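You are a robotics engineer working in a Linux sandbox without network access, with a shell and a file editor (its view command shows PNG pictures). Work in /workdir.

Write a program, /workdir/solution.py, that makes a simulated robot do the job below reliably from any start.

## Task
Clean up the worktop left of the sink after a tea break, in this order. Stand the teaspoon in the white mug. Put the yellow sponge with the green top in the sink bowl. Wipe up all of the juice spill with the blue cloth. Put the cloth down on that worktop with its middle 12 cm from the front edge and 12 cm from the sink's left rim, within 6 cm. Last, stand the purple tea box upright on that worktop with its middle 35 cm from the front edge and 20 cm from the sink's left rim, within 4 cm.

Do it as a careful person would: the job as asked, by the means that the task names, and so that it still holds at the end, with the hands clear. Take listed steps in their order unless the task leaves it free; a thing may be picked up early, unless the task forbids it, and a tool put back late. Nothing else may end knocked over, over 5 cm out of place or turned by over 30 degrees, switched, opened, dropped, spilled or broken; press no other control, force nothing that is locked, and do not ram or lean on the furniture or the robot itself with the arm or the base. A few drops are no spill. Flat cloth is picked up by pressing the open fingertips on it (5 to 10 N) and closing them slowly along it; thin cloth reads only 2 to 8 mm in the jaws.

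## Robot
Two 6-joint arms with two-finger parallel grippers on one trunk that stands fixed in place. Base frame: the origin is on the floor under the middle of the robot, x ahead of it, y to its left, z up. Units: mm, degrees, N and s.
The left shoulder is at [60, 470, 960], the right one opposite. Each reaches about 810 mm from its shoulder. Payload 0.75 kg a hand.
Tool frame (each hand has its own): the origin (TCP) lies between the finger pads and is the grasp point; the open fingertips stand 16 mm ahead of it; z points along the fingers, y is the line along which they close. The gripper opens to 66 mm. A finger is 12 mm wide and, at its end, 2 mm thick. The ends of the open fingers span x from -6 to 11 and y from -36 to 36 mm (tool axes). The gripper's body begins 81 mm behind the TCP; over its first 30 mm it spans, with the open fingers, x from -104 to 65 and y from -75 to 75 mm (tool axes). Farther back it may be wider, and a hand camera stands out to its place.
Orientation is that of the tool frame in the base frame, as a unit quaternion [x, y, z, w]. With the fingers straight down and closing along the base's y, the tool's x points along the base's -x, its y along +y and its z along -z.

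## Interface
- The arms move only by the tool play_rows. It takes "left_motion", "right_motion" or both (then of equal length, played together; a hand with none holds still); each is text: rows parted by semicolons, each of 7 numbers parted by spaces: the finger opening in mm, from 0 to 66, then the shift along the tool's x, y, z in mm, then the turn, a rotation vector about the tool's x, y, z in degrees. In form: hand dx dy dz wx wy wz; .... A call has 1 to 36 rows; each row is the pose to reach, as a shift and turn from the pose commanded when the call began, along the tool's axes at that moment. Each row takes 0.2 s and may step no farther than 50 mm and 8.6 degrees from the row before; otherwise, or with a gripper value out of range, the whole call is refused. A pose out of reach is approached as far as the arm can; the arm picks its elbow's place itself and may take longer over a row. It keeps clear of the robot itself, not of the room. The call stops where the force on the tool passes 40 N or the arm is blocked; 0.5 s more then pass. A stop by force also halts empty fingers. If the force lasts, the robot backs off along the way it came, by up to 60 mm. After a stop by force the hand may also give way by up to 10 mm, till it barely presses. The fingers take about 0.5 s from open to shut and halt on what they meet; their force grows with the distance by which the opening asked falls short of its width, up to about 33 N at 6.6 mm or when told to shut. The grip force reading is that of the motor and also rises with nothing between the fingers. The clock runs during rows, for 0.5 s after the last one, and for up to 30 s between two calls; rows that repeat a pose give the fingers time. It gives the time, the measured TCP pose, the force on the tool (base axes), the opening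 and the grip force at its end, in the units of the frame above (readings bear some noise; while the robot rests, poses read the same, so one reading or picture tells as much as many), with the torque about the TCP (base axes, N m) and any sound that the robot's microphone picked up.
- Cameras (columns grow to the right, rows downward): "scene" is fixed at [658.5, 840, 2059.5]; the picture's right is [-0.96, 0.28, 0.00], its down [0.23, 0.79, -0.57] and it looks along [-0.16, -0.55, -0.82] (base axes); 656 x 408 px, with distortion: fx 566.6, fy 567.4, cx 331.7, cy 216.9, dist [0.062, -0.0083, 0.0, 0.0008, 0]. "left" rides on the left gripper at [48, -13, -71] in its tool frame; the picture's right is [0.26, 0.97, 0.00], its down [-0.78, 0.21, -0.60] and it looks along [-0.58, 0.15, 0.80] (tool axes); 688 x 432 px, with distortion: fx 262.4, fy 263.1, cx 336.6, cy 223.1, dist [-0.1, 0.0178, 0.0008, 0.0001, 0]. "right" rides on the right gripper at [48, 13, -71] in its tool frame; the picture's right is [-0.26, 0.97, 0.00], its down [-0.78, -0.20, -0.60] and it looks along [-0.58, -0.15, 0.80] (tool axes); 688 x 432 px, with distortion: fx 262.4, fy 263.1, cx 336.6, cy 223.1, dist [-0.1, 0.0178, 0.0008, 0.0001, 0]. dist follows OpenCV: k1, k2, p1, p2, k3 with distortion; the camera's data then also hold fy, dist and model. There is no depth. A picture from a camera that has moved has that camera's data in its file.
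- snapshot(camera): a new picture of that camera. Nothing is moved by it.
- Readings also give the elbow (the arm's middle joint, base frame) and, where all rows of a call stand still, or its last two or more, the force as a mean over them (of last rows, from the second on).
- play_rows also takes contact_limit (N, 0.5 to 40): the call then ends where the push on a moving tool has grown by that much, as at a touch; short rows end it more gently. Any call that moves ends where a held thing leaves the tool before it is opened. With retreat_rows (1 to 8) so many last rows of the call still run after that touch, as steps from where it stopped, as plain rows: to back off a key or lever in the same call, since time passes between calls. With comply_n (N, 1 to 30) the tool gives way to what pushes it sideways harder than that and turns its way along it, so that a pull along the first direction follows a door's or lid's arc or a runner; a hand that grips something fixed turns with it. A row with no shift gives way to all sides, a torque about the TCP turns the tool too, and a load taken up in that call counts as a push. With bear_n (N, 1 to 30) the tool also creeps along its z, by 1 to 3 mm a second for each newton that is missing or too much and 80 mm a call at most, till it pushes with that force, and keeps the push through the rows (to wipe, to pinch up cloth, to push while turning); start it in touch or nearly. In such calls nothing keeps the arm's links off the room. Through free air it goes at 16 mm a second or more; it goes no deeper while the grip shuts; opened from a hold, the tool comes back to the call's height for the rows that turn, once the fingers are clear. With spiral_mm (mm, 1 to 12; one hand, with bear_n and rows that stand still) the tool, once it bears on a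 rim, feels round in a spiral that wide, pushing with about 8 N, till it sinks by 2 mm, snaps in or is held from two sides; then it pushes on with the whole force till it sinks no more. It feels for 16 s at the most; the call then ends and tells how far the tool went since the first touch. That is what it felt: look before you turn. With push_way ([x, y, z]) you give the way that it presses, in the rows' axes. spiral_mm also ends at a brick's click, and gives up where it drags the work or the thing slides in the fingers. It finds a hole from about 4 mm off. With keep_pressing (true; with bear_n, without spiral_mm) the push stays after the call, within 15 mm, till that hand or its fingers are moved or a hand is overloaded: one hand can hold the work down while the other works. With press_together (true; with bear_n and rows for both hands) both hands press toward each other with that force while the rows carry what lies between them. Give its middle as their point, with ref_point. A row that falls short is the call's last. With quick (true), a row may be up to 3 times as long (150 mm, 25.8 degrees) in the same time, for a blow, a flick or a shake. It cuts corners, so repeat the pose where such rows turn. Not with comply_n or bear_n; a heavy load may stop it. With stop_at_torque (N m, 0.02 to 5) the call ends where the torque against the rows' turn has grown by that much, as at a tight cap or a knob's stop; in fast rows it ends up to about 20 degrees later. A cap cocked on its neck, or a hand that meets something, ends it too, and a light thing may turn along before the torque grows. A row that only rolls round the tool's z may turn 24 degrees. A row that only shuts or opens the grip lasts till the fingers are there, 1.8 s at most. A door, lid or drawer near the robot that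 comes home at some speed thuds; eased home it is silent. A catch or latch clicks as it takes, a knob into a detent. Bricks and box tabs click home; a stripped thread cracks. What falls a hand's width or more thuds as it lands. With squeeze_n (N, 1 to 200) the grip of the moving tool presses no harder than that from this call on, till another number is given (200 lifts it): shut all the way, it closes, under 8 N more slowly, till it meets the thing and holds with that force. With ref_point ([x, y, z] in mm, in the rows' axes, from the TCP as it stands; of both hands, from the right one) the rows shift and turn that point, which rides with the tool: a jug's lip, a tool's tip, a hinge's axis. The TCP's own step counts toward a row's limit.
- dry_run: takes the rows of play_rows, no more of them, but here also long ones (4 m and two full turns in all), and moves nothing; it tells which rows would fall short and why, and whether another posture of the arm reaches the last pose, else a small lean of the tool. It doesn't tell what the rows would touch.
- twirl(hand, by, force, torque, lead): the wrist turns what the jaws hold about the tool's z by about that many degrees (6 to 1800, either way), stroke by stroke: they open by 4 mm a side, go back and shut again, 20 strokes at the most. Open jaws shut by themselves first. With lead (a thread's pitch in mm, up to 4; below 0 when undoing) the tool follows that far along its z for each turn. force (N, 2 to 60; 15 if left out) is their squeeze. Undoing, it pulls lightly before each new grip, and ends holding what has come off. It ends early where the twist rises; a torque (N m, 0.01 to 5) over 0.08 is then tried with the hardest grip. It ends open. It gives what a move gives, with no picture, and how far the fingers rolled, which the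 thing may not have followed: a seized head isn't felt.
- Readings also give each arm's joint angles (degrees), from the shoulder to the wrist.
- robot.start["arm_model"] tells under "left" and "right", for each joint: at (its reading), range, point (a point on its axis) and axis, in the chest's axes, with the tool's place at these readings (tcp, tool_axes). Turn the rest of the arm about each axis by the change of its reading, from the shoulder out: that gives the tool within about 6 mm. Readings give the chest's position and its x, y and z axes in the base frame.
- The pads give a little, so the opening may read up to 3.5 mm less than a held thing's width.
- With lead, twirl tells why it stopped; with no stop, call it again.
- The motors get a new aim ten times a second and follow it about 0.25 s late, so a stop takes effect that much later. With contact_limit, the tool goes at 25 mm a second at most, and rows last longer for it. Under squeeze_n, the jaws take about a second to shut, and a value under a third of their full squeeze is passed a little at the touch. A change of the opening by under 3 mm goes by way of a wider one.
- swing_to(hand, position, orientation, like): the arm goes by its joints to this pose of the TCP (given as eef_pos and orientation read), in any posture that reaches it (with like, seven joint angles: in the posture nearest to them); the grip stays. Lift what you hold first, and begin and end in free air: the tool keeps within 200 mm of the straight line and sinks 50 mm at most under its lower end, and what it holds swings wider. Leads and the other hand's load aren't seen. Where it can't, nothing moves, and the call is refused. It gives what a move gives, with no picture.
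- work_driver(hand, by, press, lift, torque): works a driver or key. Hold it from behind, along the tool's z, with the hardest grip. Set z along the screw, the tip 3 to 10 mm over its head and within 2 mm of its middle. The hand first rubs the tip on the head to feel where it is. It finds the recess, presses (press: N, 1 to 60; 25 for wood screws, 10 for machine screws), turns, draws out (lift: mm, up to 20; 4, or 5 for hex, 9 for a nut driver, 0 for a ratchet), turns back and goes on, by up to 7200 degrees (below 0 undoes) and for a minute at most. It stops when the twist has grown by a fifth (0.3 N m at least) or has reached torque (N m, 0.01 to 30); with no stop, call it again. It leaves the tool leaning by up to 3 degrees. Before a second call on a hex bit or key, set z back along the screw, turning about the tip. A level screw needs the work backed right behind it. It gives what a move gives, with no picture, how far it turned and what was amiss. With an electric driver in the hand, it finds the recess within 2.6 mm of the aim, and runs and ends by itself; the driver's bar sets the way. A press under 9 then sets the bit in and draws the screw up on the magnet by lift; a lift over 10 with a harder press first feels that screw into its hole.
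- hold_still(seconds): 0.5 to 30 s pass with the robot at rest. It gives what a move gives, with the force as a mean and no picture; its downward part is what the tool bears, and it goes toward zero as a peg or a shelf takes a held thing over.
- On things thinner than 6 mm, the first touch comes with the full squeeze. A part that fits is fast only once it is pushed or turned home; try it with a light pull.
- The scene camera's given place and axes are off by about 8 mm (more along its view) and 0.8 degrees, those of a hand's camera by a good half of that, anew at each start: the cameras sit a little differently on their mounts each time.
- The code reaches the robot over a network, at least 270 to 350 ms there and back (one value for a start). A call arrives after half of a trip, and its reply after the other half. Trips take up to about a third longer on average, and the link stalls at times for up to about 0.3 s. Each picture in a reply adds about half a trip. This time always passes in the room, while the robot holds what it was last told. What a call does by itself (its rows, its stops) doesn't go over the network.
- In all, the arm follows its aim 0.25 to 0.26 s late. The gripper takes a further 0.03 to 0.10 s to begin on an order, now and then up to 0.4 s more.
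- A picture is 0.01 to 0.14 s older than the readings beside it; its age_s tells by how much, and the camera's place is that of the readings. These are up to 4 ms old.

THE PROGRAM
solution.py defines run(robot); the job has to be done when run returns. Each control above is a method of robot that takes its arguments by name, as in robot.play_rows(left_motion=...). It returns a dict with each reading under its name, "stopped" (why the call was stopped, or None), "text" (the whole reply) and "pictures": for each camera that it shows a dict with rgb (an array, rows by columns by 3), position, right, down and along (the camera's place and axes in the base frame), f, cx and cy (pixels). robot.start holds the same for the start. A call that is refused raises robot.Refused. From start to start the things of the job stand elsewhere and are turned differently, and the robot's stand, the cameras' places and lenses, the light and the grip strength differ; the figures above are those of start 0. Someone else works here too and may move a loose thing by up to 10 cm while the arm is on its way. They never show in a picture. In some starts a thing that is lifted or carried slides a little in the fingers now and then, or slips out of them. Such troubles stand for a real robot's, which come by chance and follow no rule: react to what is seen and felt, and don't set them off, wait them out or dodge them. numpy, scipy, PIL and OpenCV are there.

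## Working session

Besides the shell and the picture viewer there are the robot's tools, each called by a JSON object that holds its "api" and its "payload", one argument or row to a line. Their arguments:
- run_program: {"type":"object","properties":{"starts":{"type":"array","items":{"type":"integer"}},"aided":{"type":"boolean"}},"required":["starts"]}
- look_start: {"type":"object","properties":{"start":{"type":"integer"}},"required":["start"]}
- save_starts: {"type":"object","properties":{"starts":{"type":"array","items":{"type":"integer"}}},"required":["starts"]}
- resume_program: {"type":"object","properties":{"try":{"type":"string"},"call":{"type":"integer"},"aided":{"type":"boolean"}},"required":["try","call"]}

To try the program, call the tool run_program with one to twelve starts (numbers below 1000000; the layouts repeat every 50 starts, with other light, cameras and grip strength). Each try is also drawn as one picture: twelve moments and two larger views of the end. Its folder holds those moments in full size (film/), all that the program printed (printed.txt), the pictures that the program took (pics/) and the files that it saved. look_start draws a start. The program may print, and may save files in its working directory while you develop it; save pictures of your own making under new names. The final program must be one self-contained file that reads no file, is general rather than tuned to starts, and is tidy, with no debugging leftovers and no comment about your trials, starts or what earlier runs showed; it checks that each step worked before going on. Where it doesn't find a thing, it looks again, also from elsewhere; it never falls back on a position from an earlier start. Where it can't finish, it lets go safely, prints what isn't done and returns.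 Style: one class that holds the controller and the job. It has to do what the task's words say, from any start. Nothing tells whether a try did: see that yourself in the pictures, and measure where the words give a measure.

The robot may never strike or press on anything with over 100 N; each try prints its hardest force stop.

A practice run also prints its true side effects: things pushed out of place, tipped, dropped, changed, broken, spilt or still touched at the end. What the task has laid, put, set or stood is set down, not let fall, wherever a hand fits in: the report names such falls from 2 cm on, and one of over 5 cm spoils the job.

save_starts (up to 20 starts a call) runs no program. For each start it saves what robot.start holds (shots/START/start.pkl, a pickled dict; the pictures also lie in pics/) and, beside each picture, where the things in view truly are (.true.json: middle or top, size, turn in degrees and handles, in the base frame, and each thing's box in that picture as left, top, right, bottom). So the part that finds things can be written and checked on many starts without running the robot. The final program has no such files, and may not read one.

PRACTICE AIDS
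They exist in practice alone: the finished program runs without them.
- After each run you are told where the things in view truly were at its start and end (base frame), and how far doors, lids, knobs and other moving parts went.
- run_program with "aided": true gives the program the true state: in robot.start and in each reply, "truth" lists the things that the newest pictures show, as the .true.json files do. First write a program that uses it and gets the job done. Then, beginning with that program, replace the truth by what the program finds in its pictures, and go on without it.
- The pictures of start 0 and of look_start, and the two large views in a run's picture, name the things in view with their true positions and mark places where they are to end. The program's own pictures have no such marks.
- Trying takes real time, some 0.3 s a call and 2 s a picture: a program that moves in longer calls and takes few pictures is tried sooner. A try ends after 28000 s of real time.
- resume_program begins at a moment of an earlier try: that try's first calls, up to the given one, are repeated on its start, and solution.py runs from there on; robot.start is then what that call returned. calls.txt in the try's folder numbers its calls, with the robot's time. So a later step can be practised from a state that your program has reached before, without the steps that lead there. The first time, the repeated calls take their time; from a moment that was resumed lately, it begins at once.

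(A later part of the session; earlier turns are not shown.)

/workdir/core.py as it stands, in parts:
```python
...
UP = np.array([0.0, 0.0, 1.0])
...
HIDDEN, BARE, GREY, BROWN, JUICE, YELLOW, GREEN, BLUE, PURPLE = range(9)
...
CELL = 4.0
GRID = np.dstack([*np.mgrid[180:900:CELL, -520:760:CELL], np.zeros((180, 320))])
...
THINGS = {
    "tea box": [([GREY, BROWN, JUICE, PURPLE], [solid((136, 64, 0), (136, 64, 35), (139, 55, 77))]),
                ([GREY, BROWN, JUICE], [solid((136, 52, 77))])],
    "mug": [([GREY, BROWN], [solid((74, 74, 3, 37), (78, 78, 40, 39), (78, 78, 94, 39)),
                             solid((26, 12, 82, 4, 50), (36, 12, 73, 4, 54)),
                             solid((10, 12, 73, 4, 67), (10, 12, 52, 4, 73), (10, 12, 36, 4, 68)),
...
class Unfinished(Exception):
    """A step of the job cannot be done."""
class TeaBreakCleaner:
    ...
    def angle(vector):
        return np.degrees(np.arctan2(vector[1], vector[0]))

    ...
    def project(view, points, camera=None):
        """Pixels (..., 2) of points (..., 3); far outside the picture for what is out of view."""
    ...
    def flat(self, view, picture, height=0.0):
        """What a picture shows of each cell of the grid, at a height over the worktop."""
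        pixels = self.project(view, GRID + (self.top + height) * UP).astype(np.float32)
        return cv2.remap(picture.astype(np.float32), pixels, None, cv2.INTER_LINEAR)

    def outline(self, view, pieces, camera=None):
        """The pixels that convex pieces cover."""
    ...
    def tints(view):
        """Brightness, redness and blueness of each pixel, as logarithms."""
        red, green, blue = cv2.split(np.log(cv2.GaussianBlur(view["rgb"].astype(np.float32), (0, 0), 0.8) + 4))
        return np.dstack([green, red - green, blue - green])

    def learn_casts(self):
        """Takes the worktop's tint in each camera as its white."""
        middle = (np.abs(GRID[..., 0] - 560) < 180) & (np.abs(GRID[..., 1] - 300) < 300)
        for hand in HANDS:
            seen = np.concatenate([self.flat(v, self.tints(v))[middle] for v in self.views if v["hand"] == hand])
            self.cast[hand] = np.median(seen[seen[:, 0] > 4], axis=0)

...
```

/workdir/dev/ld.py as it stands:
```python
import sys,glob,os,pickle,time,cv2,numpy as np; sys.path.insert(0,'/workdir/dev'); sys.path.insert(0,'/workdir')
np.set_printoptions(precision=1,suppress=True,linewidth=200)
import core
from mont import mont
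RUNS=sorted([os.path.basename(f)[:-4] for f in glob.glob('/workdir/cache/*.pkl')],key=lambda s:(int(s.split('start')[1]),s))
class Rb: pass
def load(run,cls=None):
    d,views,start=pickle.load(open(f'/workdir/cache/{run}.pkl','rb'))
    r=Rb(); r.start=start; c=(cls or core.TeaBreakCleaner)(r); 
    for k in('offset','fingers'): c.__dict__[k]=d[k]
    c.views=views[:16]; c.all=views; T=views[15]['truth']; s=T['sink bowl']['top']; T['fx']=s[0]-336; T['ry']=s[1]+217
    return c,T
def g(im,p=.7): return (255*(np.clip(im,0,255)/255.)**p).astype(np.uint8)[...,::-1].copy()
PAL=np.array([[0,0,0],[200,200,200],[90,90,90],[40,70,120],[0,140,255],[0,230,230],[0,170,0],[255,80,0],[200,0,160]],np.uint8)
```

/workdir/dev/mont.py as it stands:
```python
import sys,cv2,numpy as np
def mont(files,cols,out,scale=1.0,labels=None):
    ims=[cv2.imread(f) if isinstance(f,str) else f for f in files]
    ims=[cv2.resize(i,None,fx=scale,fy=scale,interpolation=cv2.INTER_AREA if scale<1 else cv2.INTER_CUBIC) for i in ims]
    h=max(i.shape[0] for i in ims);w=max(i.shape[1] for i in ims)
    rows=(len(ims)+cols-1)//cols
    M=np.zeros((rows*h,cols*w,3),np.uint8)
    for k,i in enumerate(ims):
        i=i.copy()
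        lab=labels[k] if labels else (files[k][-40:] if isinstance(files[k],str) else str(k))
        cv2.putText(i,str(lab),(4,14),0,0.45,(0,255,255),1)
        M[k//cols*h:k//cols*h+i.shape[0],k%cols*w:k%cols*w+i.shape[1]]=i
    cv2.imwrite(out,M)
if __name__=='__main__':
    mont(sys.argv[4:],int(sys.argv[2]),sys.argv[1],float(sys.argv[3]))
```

View /workdir/v/a.jpg

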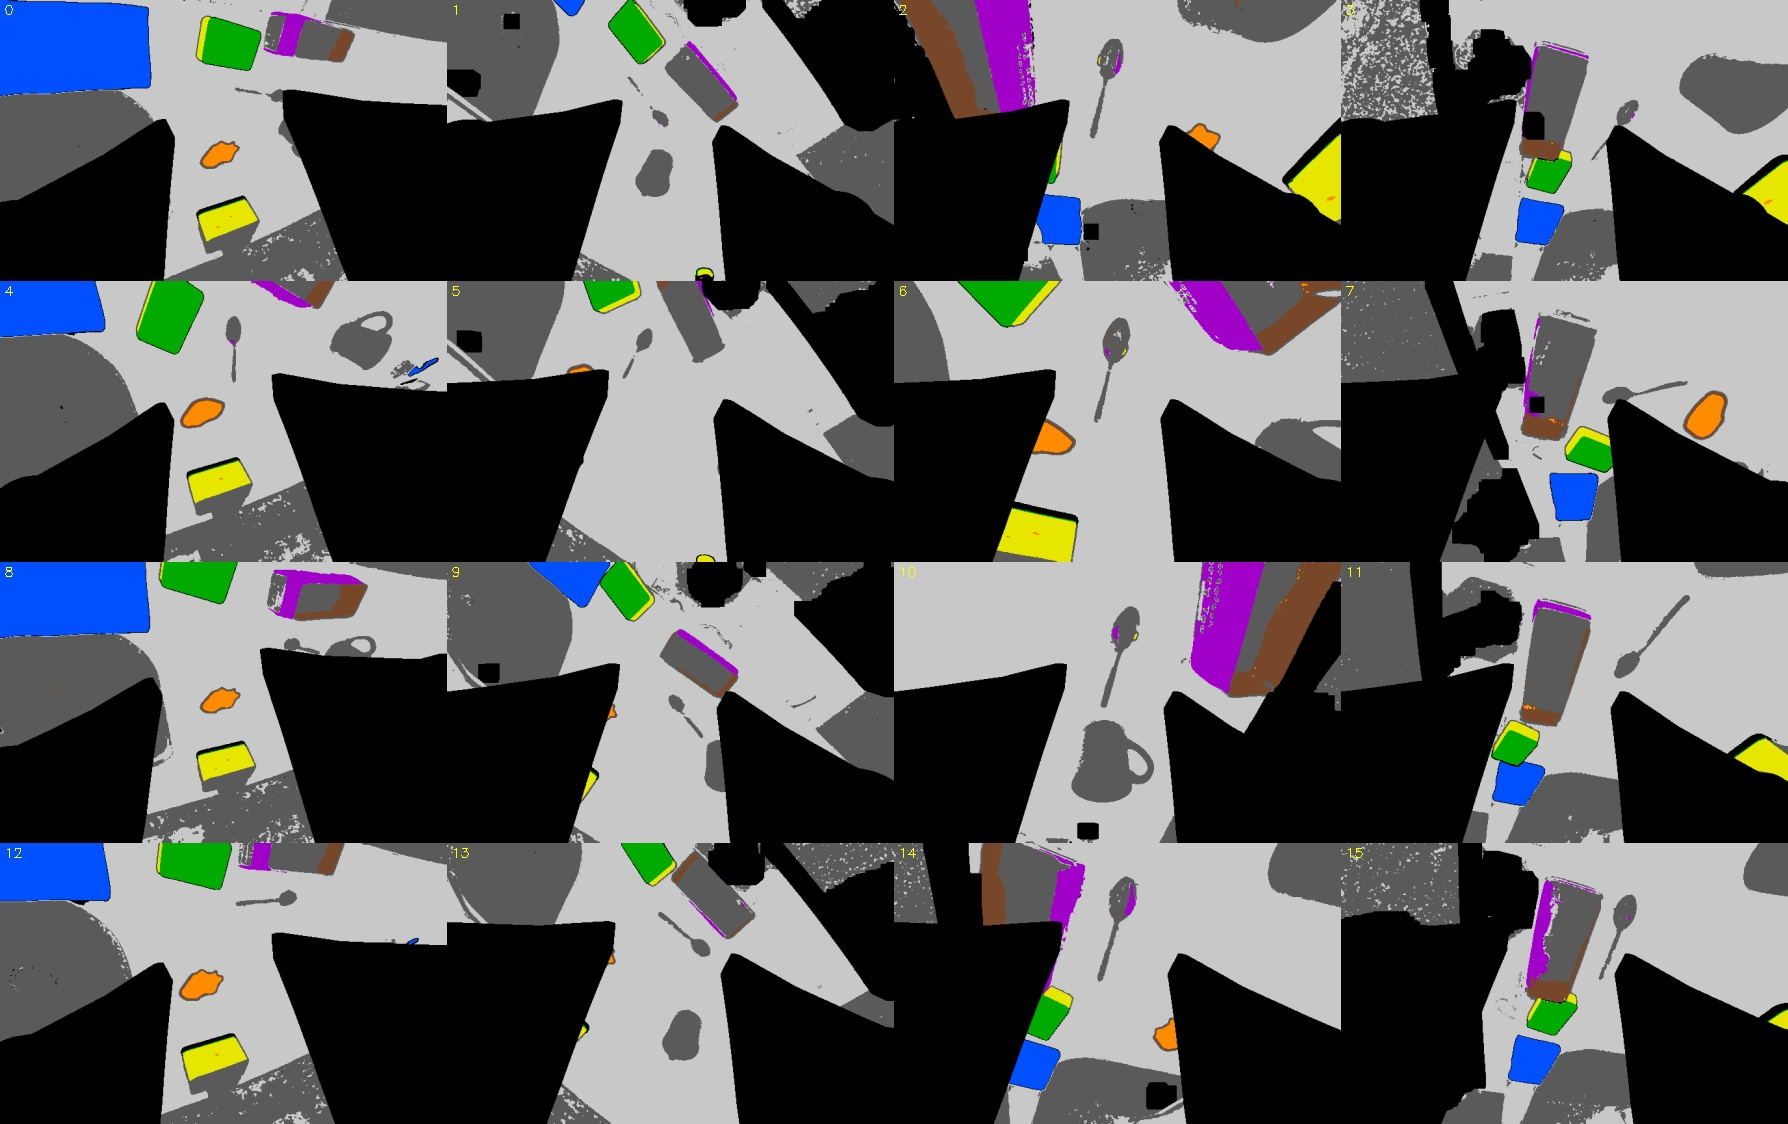

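```bash
cd /workdir && cat >> core.py <<'E'

    def share(self, views, colours, height=0.0):
        """For each cell, the share of the views that show it in these colours; NaN where none shows it."""
        shown = sum(self.flat(view, np.isin(self.colours(view), colours), height) for view in views)
        seen = sum(self.flat(view, self.colours(view) != HIDDEN, height) for view in views)
        return np.where(seen > 0.5, shown / np.maximum(seen, 0.5), np.nan)

    def find_worktop(self):
        """Finds the worktop's front edge and the corner that it makes with the line of the sink's left rim."""
        rise = seen = 0
        for view in self.views:
            light = self.flat(view, np.where(self.fingers[view["hand"]], np.nan, self.tints(view)[..., 0]))
            step = np.gradient(np.where(ndimage.binary_erosion(light > 1), light, np.nan), axis=0)
            rise, seen = rise + np.clip(np.nan_to_num(step), -0.1, 0.1), seen + np.isfinite(step)
        edge, slope, y = np.meshgrid(np.arange(200, 480.0), np.arange(-0.2, 0.2, 0.004), np.arange(-450, 600, 10.0))
        lines = self.read(rise / (seen + 2), np.stack([edge + slope * y, y], -1)).sum(-1)
        best = np.unravel_index(lines.argmax(), lines.shape)
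        self.corner = np.array([edge[best][0], 0, self.top])
        self.worktop = self.turn(-np.degrees(np.arctan(slope[best][0])) * UP)
        depths, lefts = np.meshgrid(np.arange(230, 440, CELL), np.arange(-350, 250.0))
        steel = self.read(np.nan_to_num(self.share(self.views, [GREY])), self.spot(depths, lefts)).mean(1)
        rim = np.convolve(steel, np.repeat([-1, 1], 60), "valid")
        if rim.max() < 35:
            raise Unfinished("the sink's left rim is not to be seen")
        self.corner = self.spot(0, lefts[rim.argmax() + 60, 0])

    @staticmethod
    def read(cells, places):
        """The values of a map of the grid at places."""
        index = (places[..., :2] - GRID[0, 0, :2]) / CELL
        return ndimage.map_coordinates(cells, np.moveaxis(index, -1, 0), order=1)

    def spot(self, depth, left, height=0.0):
        """The place that lies so far from the front edge, from the sink's left rim and over the worktop."""
        return self.corner + np.stack(np.broadcast_arrays(depth, left, height), -1) @ self.worktop.T

    def placed(self, pieces, pose):
        """The pieces of a thing at a pose: the x, y and z of its foot and its heading."""
        turn = self.turn(pose[3] * UP)
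        return [piece @ turn.T + pose[:3] for piece in pieces]

    def evidence(self, view, name, level):
        """For each layer of a thing: 1 where a pixel speaks for it, below 0 where it speaks against it."""
        colours = self.colours(view)
        others = [piece for other, pose in self.places.items() if other != name
                  for piece in self.placed(THINGS[other][0][1], pose)]
        unknown = cv2.dilate(self.outline(view, others), np.ones((7, 7))) > 0
        if "doubtful" not in view:
            tiles = [self.spot(depth + np.array([0, 0, 50, 50]), left + np.array([0, 50, 0, 50]))
                     for depth in range(0, 600, 50) for left in range(-495, 800, 50) if left > 0 or depth < 90]
            fringe = cv2.morphologyEx(np.uint8(np.isin(colours, [JUICE, YELLOW])), cv2.MORPH_OPEN, np.ones((7, 7)))
            view["doubtful"] = (colours == GREY) & (self.outline(view, tiles) <= cv2.dilate(fringe, np.ones((15, 15))))
        layers = []
        for own, _ in THINGS[name]:
            weights = np.full(9, -0.4, np.float32)
            weights[[HIDDEN, BARE]], weights[own] = (0, -1), 1
            layers.append(np.where(unknown | view["doubtful"] & (GREY in own), 0, weights[colours]))
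        return [cv2.GaussianBlur(layer, (0, 0), 1.2) for layer in layers]

    def guesses(self, name, views, proofs, level, region):
        """A few rough poses at which the footprint of a thing covers most of its colours."""
        pieces = THINGS[name][0][1]
        height = max(piece[:, 2].max() for piece in pieces)
        heights = level - self.top + (np.array([0.15, 0.5, 0.95]) if height > 20 else np.array([0.9])) * height
        maps = np.array([[self.flat(view, proof[0], z) for z in heights] for view, proof in zip(views, proofs)])
        evidence = (maps.sum(0) / (np.abs(maps).sum(0) + 0.5)).mean(0)
        found = []
        for heading in range(0, 360, 10):
            footprint = np.zeros((61 * 4, 61 * 4), np.float32)
            for piece in self.placed(pieces, np.array([0, 0, 0, heading])):
                cv2.fillConvexPoly(footprint, cv2.convexHull(np.int32(piece[:, 1::-1] * 4 / CELL + 122)), 1)
            footprint = cv2.resize(footprint, (61, 61), interpolation=cv2.INTER_AREA)
            kernel = cv2.GaussianBlur(footprint, (0, 0), 0.8) - 0.9 * cv2.GaussianBlur(footprint, (0, 0), 4)
            match = np.where(region, cv2.filter2D(evidence, -1, kernel), -np.inf)
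            cell = np.unravel_index(match.argmax(), match.shape)
            found.append((match[cell], [*GRID[cell][:2], level, heading]))
        return np.array([pose for _, pose in found])

    def locate(self, name, views, region=None, level=None):
        """The pose at which the outline of a thing fits the views; None if they do not show it well."""
        level = self.top if level is None else level
        if region is None:
            depth = (GRID - self.corner) @ self.worktop[:, 0]
            region = (depth > -10) & (depth < 490)
        proofs = [self.evidence(view, name, level) for view in views]

        def covers(pose, view):
            return [self.outline(view, self.placed(pieces, pose)) for _, pieces in THINGS[name]]

        def score(pose, chosen):
            return sum(cv2.mean(layer, cover)[0] * cv2.countNonZero(cover)
                       for i in chosen for layer, cover in zip(proofs[i], covers(pose, views[i])))

        chosen = range(len(views))
        pose = max(self.guesses(name, views, proofs, level, region), key=lambda guess: score(guess, chosen))
        chosen = sorted(chosen, key=lambda i: score(pose, [i]))[-6:]
        best = score(pose, chosen)
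        for size in (4, 2, 1, 0.5):
            while True:
                ways = np.r_[self.turn(pose[3] * UP).T[:2] @ np.eye(3, 4), [[0, 0, 0, 1]]]
                trials = [(score(trial, chosen), tuple(trial)) for trial in pose + size * np.r_[ways, -ways]]
                if max(trials)[0] <= best:
                    break
                best, pose = max(trials)[0], np.array(max(trials)[1])
        points = np.concatenate([0.6 * piece + 0.4 * piece.mean(0) for piece in self.placed(THINGS[name][0][1], pose)])
        votes = np.array([ndimage.map_coordinates(proofs[i][0], self.project(views[i], points).T[::-1], order=1)
                          for i in chosen])
        self.quality = ((votes.max(0) > 0).mean(), votes.sum() / (np.abs(votes).sum() + 1))
        return pose
E
cat > dev/t10.py <<'E'
from ld import *
NM={'tea box':'tea box','mug':'mug white','sponge':'sponge','spoon':'teaspoon'}
def tp(c,T,n):
    t=T[NM[n]]; p=t.get('centre',t.get('top'))
    if 'corners' in t: C=np.array(t['corners']); yaw=c.angle(max([C[1]-C[0],C[2]-C[1]],key=lambda v:np.linalg.norm(v[:2])))
    else: yaw=t['yaw']
    return np.array([p[0],p[1],850,yaw])
def df(a,b,n):
    d=(a-b)[[0,1,3]]; m=180 if n in('tea box','sponge') else 360; d[2]=(d[2]+m/2)%m-m/2; return '%4.0f%4.0f%4.0f'%tuple(d)
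if __name__=='__main__':
  for run in RUNS:
    c,T=load(run); t=time.time(); c.learn_casts(); c.find_worktop(); o='%2s'%run[9:]+' %3.0f%3.0f %4.1f'%(*(c.corner[:2]-[T['fx'],T['ry']]),c.angle(c.worktop[:,0]))
    for n in NM:
        c.places[n]=c.locate(n,c.views); o+=' |'+df(c.places[n],tp(c,T,n),n)+' %.2f %.2f'%c.quality
    print(o,'%.1fs'%(time.time()-t))
    if '012' in run:
        o=' '*14
        for n,k in(('tea box',17),('mug',18),('sponge',3),('spoon',16)): o+=' |'+df(c.locate(n,[c.all[k]]),c.places[n],n)+' %.2f %.2f'%c.quality
        print(o)
E
python3 dev/t10.py
```

```text
 0  -9  0  0.5 |  -5   0   0 1.00 1.00 |  -6   3   0 1.00 0.99 |  -3   0  -0 1.00 1.00 |  -5   1   1 1.00 1.00 2.3s
               |   0  -2   1 1.00 0.98 |   1  -1  -0 1.00 1.00 |   1   0   1 0.70 0.97 |   0   0  -1 1.00 0.99
 1  -6  0 -0.5 |  -0  -1   0 1.00 1.00 |   2  -2   0 1.00 0.98 |  -1   0  -0 1.00 1.00 |   2  -2  -0 1.00 0.86 2.2s
 2 -11 -1 -0.0 |  -6  -0   0 1.00 0.98 |  -4   0   0 1.00 1.00 |  -7   0  -1 1.00 1.00 |  -6   2  -1 1.00 0.99 2.3s
 3 -11  5 -0.0 |  -8   6   0 1.00 1.00 | -11   4   2 1.00 1.00 |  -8   4   0 1.00 1.00 |  -9   7   0 1.00 0.87 2.3s
               |  -0  -1   2 0.83 0.98 |   1   1  -2 1.00 0.99 |  -0  -2   0 1.00 0.98 |   2   1   0 0.96 0.96
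 4 -10  4 -0.0 |  -6   2   0 1.00 1.00 |  -5   2   1 1.00 1.00 |  -4   2   1 1.00 1.00 |  -3   2   1 1.00 0.95 2.2s
               |   2   0   0 0.75 0.97 |  -0   1   0 1.00 1.00 |  -0  -0  -1 1.00 0.98 |   1   0  -0 1.00 0.99
 5  -4  0 -0.9 |   5  -7   0 1.00 1.00 |   7  -7   0 1.00 1.00 |   2  -3  -1 1.00 0.99 |   3  -6  -0 1.00 0.80 2.2s
               |   0  -0  -0 0.67 0.97 |  -1   0  -1 1.00 0.99 |   1  -1   2 0.50 0.95 |  -0   1   0 0.99 0.96
 6  -8 -5 -0.9 |   1  -2  -2 1.00 1.00 |   6  -3  -3 1.00 0.94 |   1  -4  -1 1.00 1.00 |   3  -8   2 1.00 0.80 2.2s
               |   2  -3   1 0.92 0.89 |   2  -3   1 1.00 1.00 |   1   3  -2 0.50 0.95 |  -1   1  -2 1.00 0.98
 7  -3 -2 -0.5 |   3  -2   0 1.00 1.00 |   4  -5  -2 1.00 1.00 |   2  -3  -0 1.00 1.00 |   1  -5   0 0.90 0.71 2.4s
               |  -0  -1  -0 0.95 0.96 |   1  -0   1 1.00 1.00 |  -0   0  -1 1.00 0.98 |   1   0  -2 0.91 0.94
 9  -4  1 -0.7 |   4  -1   0 1.00 1.00 |   5  -3   0 1.00 1.00 |   3  -1  -0 1.00 1.00 | -86  -7 174 0.50 0.32 2.2s
               |   2  -2   0 0.75 0.98 |   0  -1   0 1.00 1.00 |  -0   1  -0 1.00 0.98 |  90   4-174 0.94 0.92
11  -9  2 -0.0 |  -5  -0   1 1.00 1.00 |  -4  -1   1 1.00 1.00 |  -3   3  -0 1.00 1.00 |  -5  -0   1 1.00 0.72 2.2s
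               |   1  -2   0 0.93 0.98 |   1  -1  -1 1.00 1.00 |   1   0   0 1.00 0.98 |   1  -2  -0 0.95 0.95
12  -8  1 -0.5 |   1   0   1 1.00 1.00 |  -0  -0   1 1.00 1.00 |  -2  -0  -1 1.00 1.00 |  -1  -3   2 1.00 0.86 2.2s
               |   1   1  -0 1.00 0.98 |   0  -0   0 1.00 1.00 |   1  -2   1 1.00 0.98 |  -0  -1  -2 1.00 0.99
15  -5 -1 -0.7 |   3  -2   0 1.00 1.00 |   7  -4   0 1.00 1.00 |   2  -2  -1 1.00 1.00 |   4  -2  -0 1.00 0.94 2.1s
               |   2  -2   0 0.80 0.71 |   1  -1  -0 1.00 1.00 |   1   0   1 0.75 0.97 |  -0   1   0 0.95 0.95
17  -4  3 -0.2 |   3   0   0 1.00 1.00 |   1   1  -0 1.00 0.98 |   2   1   0 1.00 1.00 |   1   1   0 0.99 0.65 2.1s
               |   1  -2   1 0.92 0.98 |   2  -1   0 1.00 1.00 |  -0   0   0 1.00 0.98 |  -0  -1  -0 0.97 0.97
19  -9  0 -0.0 |  -4   0   0 1.00 1.00 |  -5   0  -0 1.00 0.99 |  -4  -1  -0 1.00 1.00 | -30 -86 178 0.51 0.41 2.1s
               |   0  -1   0 0.92 0.98 |   2  -1  -0 1.00 1.00 |  -0   0   0 1.00 0.97 |  25  83-177 0.97 0.96
```

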